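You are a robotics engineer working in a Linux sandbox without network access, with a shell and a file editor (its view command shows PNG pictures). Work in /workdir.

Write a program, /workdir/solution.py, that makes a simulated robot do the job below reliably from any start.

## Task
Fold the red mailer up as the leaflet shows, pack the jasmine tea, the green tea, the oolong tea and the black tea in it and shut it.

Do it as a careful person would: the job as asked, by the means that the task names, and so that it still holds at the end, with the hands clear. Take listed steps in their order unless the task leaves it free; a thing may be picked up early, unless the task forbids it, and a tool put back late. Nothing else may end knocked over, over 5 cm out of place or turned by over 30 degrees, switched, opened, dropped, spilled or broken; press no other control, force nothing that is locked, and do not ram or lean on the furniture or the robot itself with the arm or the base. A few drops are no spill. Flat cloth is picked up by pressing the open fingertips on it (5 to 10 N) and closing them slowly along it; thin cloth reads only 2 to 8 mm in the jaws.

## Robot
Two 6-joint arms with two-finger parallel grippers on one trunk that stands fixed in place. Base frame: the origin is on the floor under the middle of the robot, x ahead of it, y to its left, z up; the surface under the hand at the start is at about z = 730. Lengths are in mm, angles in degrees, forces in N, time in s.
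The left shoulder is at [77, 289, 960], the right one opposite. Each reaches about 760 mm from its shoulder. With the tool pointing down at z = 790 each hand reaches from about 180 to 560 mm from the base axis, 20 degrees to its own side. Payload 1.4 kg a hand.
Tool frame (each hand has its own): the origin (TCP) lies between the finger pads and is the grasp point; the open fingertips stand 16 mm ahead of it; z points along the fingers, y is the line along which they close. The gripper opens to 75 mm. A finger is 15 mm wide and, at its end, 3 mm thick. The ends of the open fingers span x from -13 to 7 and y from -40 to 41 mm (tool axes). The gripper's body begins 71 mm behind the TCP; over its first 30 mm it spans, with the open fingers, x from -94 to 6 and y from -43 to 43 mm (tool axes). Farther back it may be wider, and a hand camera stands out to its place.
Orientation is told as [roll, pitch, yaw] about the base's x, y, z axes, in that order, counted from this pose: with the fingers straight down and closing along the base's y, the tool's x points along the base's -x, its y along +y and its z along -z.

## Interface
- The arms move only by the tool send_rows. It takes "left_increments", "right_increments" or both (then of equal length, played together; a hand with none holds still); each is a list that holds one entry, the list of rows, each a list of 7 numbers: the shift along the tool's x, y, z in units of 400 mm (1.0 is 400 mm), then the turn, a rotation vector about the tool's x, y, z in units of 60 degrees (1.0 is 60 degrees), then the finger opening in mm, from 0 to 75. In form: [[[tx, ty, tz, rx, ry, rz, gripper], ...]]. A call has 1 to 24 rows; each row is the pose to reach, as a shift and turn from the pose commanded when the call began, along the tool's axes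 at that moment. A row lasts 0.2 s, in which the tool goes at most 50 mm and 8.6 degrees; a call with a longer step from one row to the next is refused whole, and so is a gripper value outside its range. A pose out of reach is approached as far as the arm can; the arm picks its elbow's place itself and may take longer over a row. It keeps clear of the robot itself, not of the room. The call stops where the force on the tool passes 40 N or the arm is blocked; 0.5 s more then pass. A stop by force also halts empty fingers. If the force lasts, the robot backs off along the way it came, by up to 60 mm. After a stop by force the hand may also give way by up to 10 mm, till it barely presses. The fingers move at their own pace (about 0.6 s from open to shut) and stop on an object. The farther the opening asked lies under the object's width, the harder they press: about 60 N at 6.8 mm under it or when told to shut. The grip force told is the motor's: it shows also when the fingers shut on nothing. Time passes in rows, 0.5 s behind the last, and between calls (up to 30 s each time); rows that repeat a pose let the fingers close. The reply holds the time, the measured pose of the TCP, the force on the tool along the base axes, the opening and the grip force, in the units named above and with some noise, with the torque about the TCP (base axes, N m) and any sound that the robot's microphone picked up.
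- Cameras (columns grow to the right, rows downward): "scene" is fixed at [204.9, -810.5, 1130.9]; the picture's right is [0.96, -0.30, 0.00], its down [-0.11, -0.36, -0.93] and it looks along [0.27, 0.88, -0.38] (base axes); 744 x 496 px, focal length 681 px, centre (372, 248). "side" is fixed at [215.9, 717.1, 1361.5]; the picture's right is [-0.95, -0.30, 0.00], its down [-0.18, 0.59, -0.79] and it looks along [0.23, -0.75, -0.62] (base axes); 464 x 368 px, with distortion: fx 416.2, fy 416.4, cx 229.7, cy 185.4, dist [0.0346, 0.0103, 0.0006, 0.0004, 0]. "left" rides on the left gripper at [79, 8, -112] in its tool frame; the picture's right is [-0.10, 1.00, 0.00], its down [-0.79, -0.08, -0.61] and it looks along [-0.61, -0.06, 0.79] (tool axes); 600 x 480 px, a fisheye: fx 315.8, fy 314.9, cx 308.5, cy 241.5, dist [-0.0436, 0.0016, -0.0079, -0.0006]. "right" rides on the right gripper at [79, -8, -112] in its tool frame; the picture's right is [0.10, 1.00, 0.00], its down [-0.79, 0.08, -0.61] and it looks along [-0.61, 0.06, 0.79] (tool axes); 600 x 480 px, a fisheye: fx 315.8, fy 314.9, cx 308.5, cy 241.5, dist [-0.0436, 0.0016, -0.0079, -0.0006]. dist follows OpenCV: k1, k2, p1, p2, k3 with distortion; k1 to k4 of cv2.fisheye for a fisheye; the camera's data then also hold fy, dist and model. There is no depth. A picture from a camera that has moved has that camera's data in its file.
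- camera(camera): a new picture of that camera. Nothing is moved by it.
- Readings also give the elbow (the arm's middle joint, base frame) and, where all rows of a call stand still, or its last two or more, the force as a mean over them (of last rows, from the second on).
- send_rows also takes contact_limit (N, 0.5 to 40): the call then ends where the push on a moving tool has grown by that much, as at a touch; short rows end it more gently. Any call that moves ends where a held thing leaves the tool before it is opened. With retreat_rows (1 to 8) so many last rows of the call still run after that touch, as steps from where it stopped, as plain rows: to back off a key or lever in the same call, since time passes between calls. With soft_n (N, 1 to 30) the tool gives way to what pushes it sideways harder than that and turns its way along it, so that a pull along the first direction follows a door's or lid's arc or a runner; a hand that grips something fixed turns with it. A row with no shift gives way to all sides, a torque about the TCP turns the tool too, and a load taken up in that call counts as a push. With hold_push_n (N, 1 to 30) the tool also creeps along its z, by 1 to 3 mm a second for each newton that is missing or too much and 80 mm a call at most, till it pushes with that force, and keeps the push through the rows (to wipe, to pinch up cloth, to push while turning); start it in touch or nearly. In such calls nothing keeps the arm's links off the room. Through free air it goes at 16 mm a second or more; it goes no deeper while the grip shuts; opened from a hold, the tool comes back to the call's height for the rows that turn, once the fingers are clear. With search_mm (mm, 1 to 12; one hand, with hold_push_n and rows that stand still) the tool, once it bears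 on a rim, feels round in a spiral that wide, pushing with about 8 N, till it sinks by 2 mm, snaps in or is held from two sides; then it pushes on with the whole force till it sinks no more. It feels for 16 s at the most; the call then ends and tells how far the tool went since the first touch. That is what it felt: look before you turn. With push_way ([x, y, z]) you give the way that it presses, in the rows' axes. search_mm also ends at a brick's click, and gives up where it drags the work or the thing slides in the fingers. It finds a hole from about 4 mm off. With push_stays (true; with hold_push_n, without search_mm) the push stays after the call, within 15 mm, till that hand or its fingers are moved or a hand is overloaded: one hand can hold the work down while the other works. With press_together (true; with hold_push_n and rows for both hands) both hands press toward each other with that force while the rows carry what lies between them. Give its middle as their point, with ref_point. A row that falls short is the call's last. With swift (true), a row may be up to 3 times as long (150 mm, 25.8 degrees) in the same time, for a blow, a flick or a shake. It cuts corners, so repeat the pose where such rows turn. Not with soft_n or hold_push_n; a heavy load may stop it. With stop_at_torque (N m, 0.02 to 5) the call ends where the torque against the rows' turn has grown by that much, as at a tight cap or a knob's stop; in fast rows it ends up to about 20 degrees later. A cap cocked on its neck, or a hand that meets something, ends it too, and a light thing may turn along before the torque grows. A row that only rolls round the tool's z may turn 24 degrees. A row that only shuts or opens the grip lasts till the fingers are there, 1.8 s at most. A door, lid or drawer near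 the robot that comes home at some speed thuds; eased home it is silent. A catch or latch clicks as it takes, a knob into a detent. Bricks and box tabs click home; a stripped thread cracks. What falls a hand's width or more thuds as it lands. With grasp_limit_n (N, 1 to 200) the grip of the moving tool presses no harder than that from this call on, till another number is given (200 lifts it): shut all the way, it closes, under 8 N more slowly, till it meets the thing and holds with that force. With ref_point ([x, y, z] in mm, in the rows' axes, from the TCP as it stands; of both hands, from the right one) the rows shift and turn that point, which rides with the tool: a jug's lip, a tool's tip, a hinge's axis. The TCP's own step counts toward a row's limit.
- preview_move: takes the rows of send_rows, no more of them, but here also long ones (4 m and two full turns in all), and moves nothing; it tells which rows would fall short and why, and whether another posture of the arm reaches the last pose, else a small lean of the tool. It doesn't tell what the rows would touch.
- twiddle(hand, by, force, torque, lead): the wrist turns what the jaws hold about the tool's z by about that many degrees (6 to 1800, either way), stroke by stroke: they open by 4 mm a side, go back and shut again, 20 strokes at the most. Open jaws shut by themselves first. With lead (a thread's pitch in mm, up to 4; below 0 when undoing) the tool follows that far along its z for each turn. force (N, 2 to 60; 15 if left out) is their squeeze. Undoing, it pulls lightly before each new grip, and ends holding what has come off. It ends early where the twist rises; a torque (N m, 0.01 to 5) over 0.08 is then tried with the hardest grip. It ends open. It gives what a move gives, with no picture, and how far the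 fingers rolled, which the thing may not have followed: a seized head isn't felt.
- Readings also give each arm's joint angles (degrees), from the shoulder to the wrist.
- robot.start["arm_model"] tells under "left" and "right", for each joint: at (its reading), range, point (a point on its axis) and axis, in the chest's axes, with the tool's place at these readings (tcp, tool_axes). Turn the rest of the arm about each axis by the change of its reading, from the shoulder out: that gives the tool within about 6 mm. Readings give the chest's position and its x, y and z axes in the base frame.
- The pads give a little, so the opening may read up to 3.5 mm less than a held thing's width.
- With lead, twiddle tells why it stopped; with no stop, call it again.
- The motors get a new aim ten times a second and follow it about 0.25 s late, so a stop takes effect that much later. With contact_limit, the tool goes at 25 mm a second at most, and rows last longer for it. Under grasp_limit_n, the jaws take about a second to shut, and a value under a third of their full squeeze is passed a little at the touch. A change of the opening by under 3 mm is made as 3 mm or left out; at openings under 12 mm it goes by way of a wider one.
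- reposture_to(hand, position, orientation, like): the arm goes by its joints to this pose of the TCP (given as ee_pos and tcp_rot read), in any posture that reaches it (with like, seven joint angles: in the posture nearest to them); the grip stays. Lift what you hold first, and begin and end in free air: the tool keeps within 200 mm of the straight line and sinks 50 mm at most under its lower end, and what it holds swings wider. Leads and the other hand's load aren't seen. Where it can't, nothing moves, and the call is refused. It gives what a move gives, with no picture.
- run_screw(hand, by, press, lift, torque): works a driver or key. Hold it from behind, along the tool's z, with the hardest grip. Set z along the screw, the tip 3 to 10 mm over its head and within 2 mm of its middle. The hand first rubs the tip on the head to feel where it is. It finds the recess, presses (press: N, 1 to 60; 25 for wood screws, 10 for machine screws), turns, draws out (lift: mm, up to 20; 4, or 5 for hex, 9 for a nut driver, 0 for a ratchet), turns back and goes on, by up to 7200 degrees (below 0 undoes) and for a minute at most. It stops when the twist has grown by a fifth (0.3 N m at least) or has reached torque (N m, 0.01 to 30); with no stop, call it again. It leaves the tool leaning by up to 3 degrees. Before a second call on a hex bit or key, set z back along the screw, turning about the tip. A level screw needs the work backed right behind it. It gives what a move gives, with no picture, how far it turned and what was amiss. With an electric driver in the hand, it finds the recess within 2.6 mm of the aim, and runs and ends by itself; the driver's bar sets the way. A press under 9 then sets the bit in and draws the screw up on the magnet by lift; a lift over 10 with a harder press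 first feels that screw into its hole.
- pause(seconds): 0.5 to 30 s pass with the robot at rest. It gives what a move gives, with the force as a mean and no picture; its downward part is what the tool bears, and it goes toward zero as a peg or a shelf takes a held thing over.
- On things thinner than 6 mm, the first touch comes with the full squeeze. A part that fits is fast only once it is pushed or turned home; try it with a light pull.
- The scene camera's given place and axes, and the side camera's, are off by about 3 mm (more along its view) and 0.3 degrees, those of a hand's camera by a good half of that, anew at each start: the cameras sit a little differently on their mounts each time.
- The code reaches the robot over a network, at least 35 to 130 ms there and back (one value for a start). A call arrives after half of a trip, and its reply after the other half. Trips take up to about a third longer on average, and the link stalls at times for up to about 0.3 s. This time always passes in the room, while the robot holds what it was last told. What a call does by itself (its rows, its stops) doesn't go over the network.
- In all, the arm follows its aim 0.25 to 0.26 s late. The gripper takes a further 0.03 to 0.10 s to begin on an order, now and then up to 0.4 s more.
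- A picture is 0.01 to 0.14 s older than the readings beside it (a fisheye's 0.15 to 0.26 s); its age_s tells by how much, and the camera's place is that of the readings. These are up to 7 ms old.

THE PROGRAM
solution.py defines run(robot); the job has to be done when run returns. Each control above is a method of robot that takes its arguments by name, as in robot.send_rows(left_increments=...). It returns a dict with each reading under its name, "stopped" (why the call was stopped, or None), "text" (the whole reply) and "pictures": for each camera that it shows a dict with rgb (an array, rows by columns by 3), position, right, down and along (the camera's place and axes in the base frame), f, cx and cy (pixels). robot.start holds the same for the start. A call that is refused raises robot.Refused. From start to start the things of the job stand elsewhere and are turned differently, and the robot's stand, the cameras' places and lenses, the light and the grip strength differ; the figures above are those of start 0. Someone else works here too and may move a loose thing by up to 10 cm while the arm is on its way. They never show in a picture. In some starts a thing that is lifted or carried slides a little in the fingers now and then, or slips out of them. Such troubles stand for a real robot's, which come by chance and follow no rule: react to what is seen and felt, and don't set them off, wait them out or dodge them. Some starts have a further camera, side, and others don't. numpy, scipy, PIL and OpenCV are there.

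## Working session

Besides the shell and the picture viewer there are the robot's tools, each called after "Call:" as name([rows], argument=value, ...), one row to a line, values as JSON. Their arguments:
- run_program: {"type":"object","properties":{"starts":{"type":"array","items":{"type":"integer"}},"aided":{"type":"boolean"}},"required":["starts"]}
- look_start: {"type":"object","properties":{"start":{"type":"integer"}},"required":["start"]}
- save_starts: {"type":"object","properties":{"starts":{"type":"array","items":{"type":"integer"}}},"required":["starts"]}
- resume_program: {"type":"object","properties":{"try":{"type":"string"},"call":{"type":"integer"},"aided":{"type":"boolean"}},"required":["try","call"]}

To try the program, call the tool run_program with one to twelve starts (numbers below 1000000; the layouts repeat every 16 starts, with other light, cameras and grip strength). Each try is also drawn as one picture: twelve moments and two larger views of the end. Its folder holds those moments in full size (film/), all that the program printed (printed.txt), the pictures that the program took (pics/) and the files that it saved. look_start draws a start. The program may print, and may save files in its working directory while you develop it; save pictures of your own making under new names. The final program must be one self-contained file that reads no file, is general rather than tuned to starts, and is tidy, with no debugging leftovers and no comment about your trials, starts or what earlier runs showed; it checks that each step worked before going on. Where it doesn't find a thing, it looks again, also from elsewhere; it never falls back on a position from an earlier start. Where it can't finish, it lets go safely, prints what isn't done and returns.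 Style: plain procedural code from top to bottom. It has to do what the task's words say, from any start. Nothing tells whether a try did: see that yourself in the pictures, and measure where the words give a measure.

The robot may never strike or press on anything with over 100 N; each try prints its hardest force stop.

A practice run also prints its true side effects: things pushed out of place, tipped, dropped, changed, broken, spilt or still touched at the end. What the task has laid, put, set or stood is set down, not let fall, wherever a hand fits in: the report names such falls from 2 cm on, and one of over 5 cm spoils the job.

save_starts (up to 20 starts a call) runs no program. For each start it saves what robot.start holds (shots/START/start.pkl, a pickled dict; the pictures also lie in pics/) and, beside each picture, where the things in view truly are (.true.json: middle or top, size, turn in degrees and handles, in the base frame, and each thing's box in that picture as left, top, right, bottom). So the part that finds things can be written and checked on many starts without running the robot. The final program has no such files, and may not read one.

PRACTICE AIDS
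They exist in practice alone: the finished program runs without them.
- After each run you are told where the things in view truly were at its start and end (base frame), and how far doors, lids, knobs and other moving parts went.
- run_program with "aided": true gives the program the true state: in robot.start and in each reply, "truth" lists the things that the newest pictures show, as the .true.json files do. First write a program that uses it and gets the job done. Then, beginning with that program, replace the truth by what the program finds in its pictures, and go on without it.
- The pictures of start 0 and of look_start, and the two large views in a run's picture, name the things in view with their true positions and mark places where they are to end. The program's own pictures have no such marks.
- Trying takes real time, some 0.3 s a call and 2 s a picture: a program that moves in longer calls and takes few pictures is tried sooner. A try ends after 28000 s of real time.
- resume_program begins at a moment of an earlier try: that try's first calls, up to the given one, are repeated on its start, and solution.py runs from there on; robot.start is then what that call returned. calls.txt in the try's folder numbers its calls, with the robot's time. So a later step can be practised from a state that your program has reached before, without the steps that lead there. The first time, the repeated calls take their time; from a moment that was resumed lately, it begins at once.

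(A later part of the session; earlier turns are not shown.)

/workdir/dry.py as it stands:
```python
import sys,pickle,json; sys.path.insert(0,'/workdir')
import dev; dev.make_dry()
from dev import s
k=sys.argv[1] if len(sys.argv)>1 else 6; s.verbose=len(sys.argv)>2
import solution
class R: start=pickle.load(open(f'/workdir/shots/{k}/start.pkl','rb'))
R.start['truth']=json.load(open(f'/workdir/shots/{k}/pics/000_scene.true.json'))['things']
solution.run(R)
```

```bash
cd /workdir; ls; wc -l src/*.py dev.py dry.py solution.py tmp/feas.py tmp/f8.py
```

```text
__pycache__
build.py
core.py
dev.py
dry.py
geo.py
kin0.py
lib0.py
lib1.py
old
pics
runs
shots
solution.py
src
start0
steps.py
tmp
vis0.py
   90 src/a_math.py
   87 src/b_model.py
  352 src/c_arm.py
  231 src/d_see.py
  184 src/e_job.py
   79 dev.py
    8 dry.py
   31 solution.py
   34 tmp/feas.py
   39 tmp/f8.py
 1135 total
```

```bash
cd /workdir; cat src/a_math.py src/b_model.py src/c_arm.py
```

```text
from types import SimpleNamespace

import cv2
import numpy as np
from scipy.optimize import least_squares
from scipy.spatial.transform import Rotation

L, R = 'left', 'right'
HANDS = (L, R)
SIDE = {L: 1, R: -1}
OTHER = {L: R, R: L}
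X, Y, Z = np.eye(3)
DOWN = np.diag([-1., 1, -1])
TIP = (2, 0, 16)
inv, norm = np.linalg.inv, np.linalg.norm
s = SimpleNamespace()


class Trouble(Exception):
    """A move could not be made as planned."""


# ---------------------------------------------------------------- poses

def rotm(axis, angle):
    K = np.array([[0, -axis[2], axis[1]], [axis[2], 0, -axis[0]], [-axis[1], axis[0], 0]])
    return np.eye(3) + np.sin(angle) * K + (1 - np.cos(angle)) * K @ K


def turn(axis, degrees):
    return rotm(axis, np.radians(degrees))


def rotvec(M):
    v = np.array([M[2, 1] - M[1, 2], M[0, 2] - M[2, 0], M[1, 0] - M[0, 1]]) / 2
    n = norm(v)
    return v if n < 1e-9 else v / n * np.arctan2(n, (np.trace(M[:3, :3]) - 1) / 2)


def unrotvec(v):
    n = norm(v)
    return rotm(v / n, n) if n > 1e-12 else np.eye(3)


def rigid(p, rot=np.eye(3)):
    M = np.eye(4)
    M[:3, :3], M[:3, 3] = rot, p
    return M


def twist(x):
    return rigid(x[:3], unrotvec(x[3:]))


def square(rot):
    U, _, V = np.linalg.svd(rot)
    return U @ V


def apply(M, points):
    return np.asarray(points, float) @ M[:3, :3].T + M[:3, 3]


def between(A, B, t):
    return rigid(A[:3, 3] + (B[:3, 3] - A[:3, 3]) * t, A[:3, :3] @ unrotvec(rotvec(A[:3, :3].T @ B[:3, :3]) * t))


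def apart(A, B):
    return norm(A[:3, 3] - B[:3, 3]), np.degrees(norm(rotvec(A[:3, :3].T @ B[:3, :3])))


def on_table(x, y, heading):
    return rigid([x, y, s.table], turn(Z, heading))


def heading(M):
    return np.degrees(np.arctan2(M[1, 0], M[0, 0]))


def wrap(degrees, period=360):
    return (degrees + period / 2) % period - period / 2


def cos(degrees):
    return np.cos(np.radians(degrees))


def sin(degrees):
    return np.sin(np.radians(degrees))


# ---------------------------------------------------------------- the mailer
# Its frame has the origin under the middle of the floor, x toward the lid and z up.
# A panel is (parent, point of its crease, direction away from the crease, outline when flat).

def mailer_panels():
    def whole(half):
        return half + [(u, -v) for u, v in half[::-1]]

    panels = {
        'floor': (None, None, None, whole([(-56, 92), (56, 92)])),
        'front': ('floor', (-56, 0), (-1, 0), whole([(-56, 90), (-114.5, 90), (-114.5, 10), (-111.5, 7), (-104.5, 2)])),
        'back': ('floor', (56, 0), (1, 0), whole([(56, 90), (114.7, 90)])),
        'lid': ('back', (114.7, 0), (1, 0), whole([(114.7, 83.3), (224, 83.3)])),
        'tuck': ('lid', (224, 0), (1, 0), whole([(224, 78.5), (258, 78.5), (265, 77), (272, 72.5), (276, 66), (277.5, 58)]))}
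    ear = [(59, 89), (112.5, 89), (111, 116), (97, 141.3), (62, 141.3), (59, 138)]
    wing = [(118.5, 82), (120, 93), (125, 103), (135, 114), (148, 123.5), (163, 132.5), (202.5, 132.5), (218.5, 84), (218.5, 82)]
    for side, g in SIDE.items():
        for name, parent, crease, outline in (
                ('front ear', 'front', 89, [(-u, v) for u, v in ear]),
                ('back ear', 'back', 89, ear),
                ('outer', 'floor', 92, [(-57, 92), (57, 92), (57, 150.5), (-57, 150.5)]),
                ('top', side + ' outer', 150.5, [(-55, 150.5), (55, 150.5), (55, 156.3), (-55, 156.3)]),
                ('inner', side + ' top', 156.3, [(-53.5, 156.3), (53.5, 156.3), (50.7, 213.3), (-50.7, 213.3)]),
                ('wing', 'lid', 82, wing)):
            panels[f'{side} {name}'] = (parent, (0, g * crease), (0, g), [(u, g * v) for u, v in outline])
    return panels


def flat_maps():
    """Maps of the flat blank, a pixel to the mm: which panel lies there, and how far each panel is."""
    label = np.full((900, 900), 255, np.uint8)
    far = []
    for k, panel in enumerate(PANELS.values()):
        mask = np.zeros((900, 900), np.uint8)
        cv2.fillPoly(mask, [np.int32((np.array(panel[3])[:, ::-1] + 450) * 16)], 1, shift=4)
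        label[mask > 0] = k
        far.append(cv2.distanceTransform(1 - mask, cv2.DIST_L2, 5))
    return label, np.array(far)


def rim_points():
    """Points round every panel: panel number, place, outward normal, and whether the card is cut there."""
    out = []
    for k, panel in enumerate(PANELS.values()):
        A = np.array(panel[3], float)
        B = np.roll(A, -1, 0)
        sense = np.sign((A[:, 0] * B[:, 1] - A[:, 1] * B[:, 0]).sum())
        for a, b in zip(A, B):
            count = int(norm(b - a) / 5)
            n = np.array([b[1] - a[1], a[0] - b[0]]) * sense / norm(b - a)
            for t in (np.arange(count) + .5) / max(count, 1):
                p = a + (b - a) * t
                out.append([k, *p, 1, *n, 0, LABEL[tuple(np.int32(p + n * 1.4 + 450.5))] in (255, k)])
    out = np.array(out)
    return out[:, 0].astype(int), out[:, 1:4], out[:, 4:7], out[:, 7] > 0


PANELS = mailer_panels()
NAMES = list(PANELS)
LABEL, FAR = flat_maps()
RIM_PANEL, RIM_POINT, RIM_NORMAL, RIM_CUT = rim_points()
CREASE = dict(front=1.6, back=1.6, lid=1.5, tuck=1.4, ear=.47, wing=.9, outer=1)  # N mm to the degree
TEA = np.array([46., 70, 20])


def folded(angles):
    """For each panel the transform from the flat blank to where these crease angles put it."""
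    out = {}
    for name, (parent, p, d, _) in PANELS.items():
        out[name] = out[parent] if parent else np.eye(4)
        if parent and angles.get(name):
            rot, p = turn([d[1], -d[0], 0], angles[name]), np.array([*p, 1.])
            out[name] = out[parent] @ rigid(p - rot @ p, rot)
    return np.array(list(out.values()))


def carried(name, angles):
    return folded(angles)[NAMES.index(name)]


def card_distance(points, folds):
    """Distance from each point (mailer frame) to each panel."""
    q = (points[None] - folds[:, None, :3, 3]) @ folds[:, :3, :3]
    i = np.clip(q[..., :2] + 450.5, 0, 899).astype(int)
    return np.hypot(FAR[np.arange(len(folds))[:, None], i[..., 0], i[..., 1]], q[..., 2] - 1) - 1


# ---------------------------------------------------------------- the arms

JOINTS = [0, 1, 3, 4, 5, 6]
STIFFNESS = np.array([80, 80, 80, 10, 10, 10.])
PLAY = np.radians([.18, 0, 0, 0, .13, .1])
SAG = np.radians([0, 0, .1, .3, .1, 0])
FINGER = np.array([(5.5, 14.5), (-1.5, 14.5), (5, 5), (-10, 5), (4, -5), (-8, -5), (-18, -5), (3, -15), (-12, -15), (-26, -15),
                   (2, -27), (-18, -27), (-38, -27), (0, -39), (-25, -39), (-55, -39), (-2, -51), (-25, -51), (-50, -51),
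                   (-75, -48), (-95, -51)])
PALM = np.array([(x, y, -76, 16) for x in (-80, -56, -32, -8) for y in (-30, 0, 30)] + [(-72, 0, -98, 18)]
                + [(-44, 0, z, 31) for z in (-100, -125, -150)] + [(15, 0, -122, 8), (45, 0, -122, 8), (85, 0, -120, 22)])


def read_chain(start, h):
    m = start['arm_model'][h]
    chest = rigid(np.round(start['chest position']), square(np.array(start['chest axes']).T))
    axes = np.array(m['axis'])[JOINTS] @ chest[:3, :3].T
    return SimpleNamespace(zero=np.radians(m['at'])[JOINTS], points=apply(chest, m['point'])[JOINTS],
                           axes=axes / norm(axes, axis=1)[:, None],
                           tool=chest @ rigid(m['tcp'], square(np.array(m['tool_axes']).T)))


def corrected(chain, offsets, base):
    return SimpleNamespace(zero=chain.zero - offsets, points=apply(base, chain.points),
                           axes=chain.axes @ base[:3, :3].T, tool=base @ chain.tool)


def forward(chain, q):
    """Tool pose, and the places and directions of the joint axes."""
    rot, shift, points, axes = np.eye(3), np.zeros(3), [], []
    for axis, point, angle in zip(chain.axes, chain.points, q - chain.zero):
        axes.append(rot @ axis)
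        points.append(rot @ point + shift)
        step = rotm(axis, angle)
        shift = shift + rot @ (point - step @ point)
        rot = rot @ step
    return rigid(shift, rot) @ chain.tool, np.array(points), np.array(axes)


def jacobian(chain, q):
    M, points, axes = forward(chain, q)
    return M, np.vstack([np.cross(axes, M[:3, 3] - points).T, axes.T])


def inverse(chain, M, q):
    """Joint angles near q for the tool pose M; None where there are none."""
    weight = np.array([1, 1, 1, 200, 200, 200.])
    for _ in range(30):
        F, J = jacobian(chain, q)
        e = np.r_[M[:3, 3] - F[:3, 3], rotvec(M[:3, :3] @ F[:3, :3].T)] * weight
        if np.abs(e).max() < .02:
            return q
        J = J * weight[:, None]
        d = np.linalg.solve(J.T @ J + np.eye(6) * 4, J.T @ e)
        q = q + d * min(1, .4 / np.abs(d).max())
    return None


def gravity(chain, q):
    """Torque (N m) of the arm's weight about each joint."""
    M, P, axes = forward(chain, q)
    centres = np.array([(P[1] + P[2]) / 2, (P[2] + P[3]) / 2, P[4], M[:3] @ [-35, 0, -110, 1]])
    masses = np.array([1.2, 1, .8, 1]) * (np.arange(6)[:, None] <= [1, 2, 3, 5])
    return -np.cross(axes, masses @ centres - masses.sum(1)[:, None] * P)[:, 2] / 102


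def spare(a, q):
    """Degrees left to the nearest joint limit."""
    return -99 if q is None else np.degrees(np.minimum(q - a.range[:, 0], a.range[:, 1] - q)).min()


def posture(h, M):
    """Joint angles for the true tool pose M, in the arm's usual posture."""
    a = s.arm[h]
    wrist = M[:3] @ [-44, 0, -150, 1] - a.read.points[0]
    q = np.radians([0, 35, 95, 45, 90, 0])
    q[0] = -np.arctan2(wrist[1], wrist[0])
    F, _, axes = forward(a.true, q)
    q[5] = np.clip(rotvec(M[:3, :3] @ F[:3, :3].T) @ axes[5], -2, 2)
    return inverse(a.true, M, q)


def hand_balls(gap):
    """Balls (x, y, z, radius) that fill the gripper and its camera, in the tool frame."""
    r = np.minimum((3 + (14.5 - FINGER[:, 1]) * .28) / 2, np.interp(FINGER[:, 0], [-95, -50], [6, 11]))
    rails = [(x, g * max(54 - gap / 2, 30), -78, 8) for x in (-6, -82) for g in (-1, 1)]
    return np.vstack([np.c_[FINGER[:, 0], g * (gap / 2 + r), FINGER[:, 1], r] for g in (-1, 1)] + [PALM, rails])


def arm_balls(chain, q, gap):
    M, P, axes = forward(chain, q)
    hand = hand_balls(gap)
    out = axes[4] * np.sign(axes[4] @ (P[4] - P[5]))
    links = [(*(P[4] + out * k), 31) for k in (-35, -5, 20)] + [(*((P[3] + P[4]) / 2), 35)]
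    links += [(*(P[3] + (P[2] - P[3]) * k), 42) for k in np.linspace(0, 1, 6)]
    return np.vstack([np.c_[apply(M, hand[:, :3]), hand[:, 3]], links])


def balls_now(h):
    a = s.arm[h]
    return arm_balls(a.true, a.q, a.gap)


def ball_gap(A, B):
    return (norm(A[:, None, :3] - B[None, :, :3], axis=2) - A[:, None, 3] - B[None, :, 3]).min()


def room(balls, other, folds):
    """Distances from an arm to the other arm, the robot's stand, the leaflet, the table, the mailer and the teas."""
    p, r = balls[:, :3], balls[:, 3]
    height = p[:, 2] - s.table
    out = {'arm': ball_gap(balls, other) - 10,
           'stand': (np.hypot(np.maximum(p[:, 0] - 170, 0), np.maximum(p[:, 2] - 850, 0)) - r).min(),
           'leaflet': (650 + .4 * height - p[:, 0] - r).min(),
           'table': (height - r).min(),
           'mailer': (card_distance(apply(inv(s.box), p), folds) - r).min()}
    for name, place in s.teas.items():
        out[name] = (norm(np.maximum(np.abs(apply(inv(place), p) - [0, 0, 10]) - TEA / 2, 0), axis=1) - r).min()
    return out


# ---------------------------------------------------------------- talking to the robot

def reading(reply, h):
    rot = Rotation.from_euler('xyz', reply[h + '_tcp_rot'], degrees=True).as_matrix()
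    return rigid(reply[h + '_ee_pos'], rot @ DOWN)


def camera_pose(picture):
    return rigid(picture['position'], square(np.stack([picture[k] for k in ('right', 'down', 'along')], 1)))


def note(reply):
    """Keep the reply, and where the joints truly stand, with their play and sag."""
    s.reply = reply
    s.heard += reply['text'].lower().count('click')
    for h, a in s.arm.items():
        rough = np.radians(reply[h + '_joint angles'])[JOINTS]
        q = inverse(a.read, reading(reply, h), rough)
        q = rough if q is None else q
        a.play = np.clip(a.play - (q - a.motors), -PLAY, PLAY)
        a.motors = q
        a.q = q + a.play + SAG * gravity(a.read, q)


def call(name, **arguments):
    try:
        reply = getattr(s.robot, name)(**arguments)
    except s.robot.Refused as refusal:
        raise Trouble(f'{name} was refused: {refusal}')
    if name != 'camera':
        note(reply)
    return reply


def tool(h):
    return forward(s.arm[h].true, s.arm[h].q)[0]


def tip(h, point=TIP):
    """Where a point of the tool is, in the mailer's frame."""
    return apply(inv(s.box) @ tool(h), point)


def rest(h, lift=0):
    """Drop the push of a hand and make its commanded pose known again."""
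    a = s.arm[h]
    M = rigid([0, 0, lift]) @ reading(s.reply, h)
    call('reposture_to', hand=h, position=M[:3, 3].tolist(),
         orientation=Rotation.from_matrix(M[:3, :3] @ DOWN).as_euler('xyz', degrees=True).tolist())
    a.command, a.aim, a.aim_q, a.force, a.way, a.lost = M, tool(h), a.q, np.zeros(3), np.zeros(6), False


def begin(robot):
    start = robot.start
    s.robot, s.arm, s.heard, s.table, s.angles, s.teas, s.sightings = robot, {}, 0, 730., {}, {}, []
    s.fixed = {c: camera_pose(p) for c, p in start['pictures'].items() if c not in HANDS}
    for h in HANDS:
        chain, mount = read_chain(start, h), inv(reading(start, h)) @ camera_pose(start['pictures'][h])
        s.arm[h] = SimpleNamespace(read=chain, true=chain, range=np.radians(start['arm_model'][h]['range'])[JOINTS],
                                   motors=np.radians(start[h + '_joint angles'])[JOINTS], play=np.zeros(6),
                                   gap=start[h + '_finger_gap'], told_mount=mount, mount=mount)
    note(start)
    for h in HANDS:
        rest(h)


def send(plans, **options):
    """Turn planned joint angles into rows and send them."""
    commands = {h: [forward(s.arm[h].read, row.told)[0] for row in plans[h]] for h in plans}
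    rows = {h: [] for h in commands}
    last = {h: s.arm[h].command for h in commands}
    for i in range(len(next(iter(commands.values())))):
        parts = int(max(max(np.divide(apart(last[h], commands[h][i]), (48, 8.3))) for h in commands)) + 1
        for h in commands:
            rows[h] += [(between(last[h], commands[h][i], (k + 1) / parts), plans[h][i].gap) for k in range(parts)]
            last[h] = commands[h][i]
    for i in range(0, len(next(iter(rows.values()))), 24):
        arguments = {}
        for h in commands:
            steps = [(inv(s.arm[h].command) @ M, gap) for M, gap in rows[h][i:i + 24]]
            arguments[h + '_increments'] = [[[*(D[:3, 3] / 400).tolist(), *(np.degrees(rotvec(D)) / 60).tolist(), float(gap)]
                                             for D, gap in steps]]
        reply = call('send_rows', **arguments, **options)
        for h in commands:
            s.arm[h].command, s.arm[h].gap = rows[h][i:i + 24][-1]
        if reply['stopped'] or 'short by' in reply['text']:
            for h in commands:
                s.arm[h].lost = True
            raise Trouble(f"the move ended early: {reply['stopped'] or 'out of reach'}")


def plan(h, path, gaps=None, forces=None, hold=1, lever=(0, 0, 0)):
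    """Commands that lead the tool through true poses: they run ahead by the joints' friction and by the push wanted."""
    a = s.arm[h]
    count = len(path)

    def per_row(value, now):
        value = np.array(now if value is None else value, float)
        if value.ndim == np.ndim(now):
            value = np.linspace(now, value, count + 1)[1:]
        return list(value) + [value[-1]] * (count + hold - len(value))

    q, rows = a.aim_q, []
    since, way = q if a.force.any() else a.q, a.way
    for i, (M, gap, force) in enumerate(zip(list(path) + [path[-1]] * hold, per_row(gaps, a.gap), per_row(forces, a.force))):
        q = inverse(a.true, M, q)
        if q is None:
            raise Trouble(f'the {h} hand cannot reach that far')
        moving = np.abs(q - since) > np.radians(.12)
        way = np.where(moving, np.sign(q - since), way * (.6 if i < count else 1))
        since = np.where(moving, q, since)
        load = gravity(a.true, q)
        friction = np.radians([.4, .35, .3, .9, .95, 1] + np.abs(load) * [0, .1, .11, .25, 1, 0])
        wrench = np.r_[force, np.cross(M[:3, :3] @ lever, force)]
        told = q - SAG * load + way * (friction + PLAY) + jacobian(a.true, q)[1].T @ wrench / 1000 / STIFFNESS
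        if spare(a, told) < 1.2:
            raise Trouble(f'the {h} arm is at a joint limit')
        rows.append(SimpleNamespace(aim=M, q=q, told=told, gap=gap, force=force, way=way))
    return rows


def play(plans, **options):
    """Run the plans of one hand or of both."""
    for i in range(len(next(iter(plans.values())))):
        true, told = [], []
        for h, a in s.arm.items():
            row = plans[h][i] if h in plans else SimpleNamespace(q=a.q, told=a.motors, gap=a.gap)
            true.append(arm_balls(a.true, row.q, row.gap))
            told.append(arm_balls(a.read, row.told, row.gap))
        if min(ball_gap(*true), ball_gap(*told) + 15) < 3:
            raise Trouble('the hands would meet')
    send(plans, **options)
    for h, rows in plans.items():
        a, end = s.arm[h], rows[-1]
        a.aim, a.aim_q, a.force, a.way = end.aim, end.q, end.force, end.way


def follow(h, path, gaps=None, forces=None, hold=1, lever=(0, 0, 0), **options):
    play({h: plan(h, path, gaps, forces, hold, lever)}, **options)


def go(h, *poses, step=30, gap=None, force=None, hold=1, **options):
    """Straight moves through the poses, at most step mm to a row."""
    path, A = [], s.arm[h].aim
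    for B in poses:
        count = int(max(np.divide(apart(A, B), (step, 6)))) + 1
        path += [between(A, B, (i + 1) / count) for i in range(count)]
        A = B
    follow(h, path, gap, force, hold, **options)


def backed(M, back=0, up=0):
    """The tool pose M drawn back along the fingers and lifted."""
    return rigid([0, 0, up]) @ M @ rigid([0, 0, -back])


def travel(h, M, gap=None, hold=2):
    """A free move to M by way of the joints, round whatever is known to be in the way."""
    a = s.arm[h]
    gap = a.gap if gap is None else gap
    other, folds = balls_now(OTHER[h]), folded(s.angles)
    first, last = a.aim_q, posture(h, M)
    if spare(a, last) < 3:
        raise Trouble(f'the {h} hand cannot take that pose')

    def free(q):
        return np.array(list(room(arm_balls(a.true, q, max(gap, a.gap)), other, folds).values()))

    def leg(p, q, step):
        count = int(max(np.divide(apart(forward(a.true, p)[0], forward(a.true, q)[0]), (step, step / 6)).max(),
                        np.degrees(np.abs(q - p).max()) * 6 / step)) + 1
        return list(np.linspace(p, q, count + 1)[1:])

    ends = [(forward(a.true, q)[0], free(q)) for q in (first, last)]

    def passable(p, q):
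        for k in leg(p, q, 18)[::-1]:
            here = forward(a.true, k)[0]
            need = np.minimum(20, np.min([gaps - 2 + .1 * apart(end, here)[0] for end, gaps in ends], 0))
            if (free(k) < need).any():
                return False
        return True

    def detours(end):
        poses = [backed(end, back, up) for back, up in ((0, 30), (40, 0), (20, 60), (80, 0), (50, 110), (120, 40), (0, 170))]
        return [q for q in (posture(h, P) for P in poses) if spare(a, q) > 4]

    route = [first, last]
    if not passable(first, last):
        outs = [first] + [q for q in detours(ends[0][0]) if passable(first, q)]
        ins = [last] + [q for q in detours(ends[1][0]) if passable(q, last)]
        pairs = sorted(((p, q) for p in outs for q in ins), key=lambda pq: norm(pq[0] - first) + norm(pq[1] - last))
        route = next(([first, p, q, last] for p, q in pairs if passable(p, q)), None)
        for height in (900, 970):
            for y in (150, 300, 420):
                via = posture(h, rigid([360, SIDE[h] * y, height], turn(Y, -20) @ DOWN)) if route is None else None
                p = None if via is None else next((p for p in outs if passable(p, via)), None)
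                q = None if p is None else next((q for q in ins if passable(via, q)), None)
                route = route if q is None else [first, p, via, q, last]
        if route is None:
            raise Trouble(f'no free way for the {h} hand')
    joints = [k for p, q in zip(route, route[1:]) if p is not q for k in leg(p, q, 40) + [q]]
    follow(h, [forward(a.true, q)[0] for q in joints], gap, np.zeros(3), hold)


def attitude(h, yaw=0, pitch=0, lean=0):
    """Yaw turns the fingers' sloping side inward, pitch points them toward that side, lean points them inward."""
    return turn(Z, -SIDE[h] * yaw) @ turn(Y, -pitch) @ turn(X, -SIDE[h] * lean)


def at(p, rot, point=TIP, frame=None):
    """The tool pose that has the given point of the tool at p of the mailer's frame."""
    rot = rot @ DOWN
    return (s.box if frame is None else frame) @ rigid(np.array(p, float) - rot @ point, rot)


def pointing(azimuth, tilt, spin=0):
    """The fingers tilted from straight down toward an azimuth, after a spin about the vertical."""
    return turn(Z, azimuth) @ turn(Y, -tilt) @ turn(Z, spin - azimuth)



def grasp(name, along, reach, slant=0, toe=1):
    """The tool round a panel of the flat blank: the tips reach mm from its crease, the fingers slanted along the crease."""
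    _, p, d, _ = PANELS[name]
    d = np.array([*d, 0.])
    e = np.abs(np.cross(Z, d))
    x, z = -toe * (e * cos(slant) + d * sin(slant)), e * sin(slant) - d * cos(slant)
    rot = np.stack([x, np.cross(z, x), z], 1)
    return rigid([*p, 1] + d * reach + e * along - rot @ TIP, rot)
```

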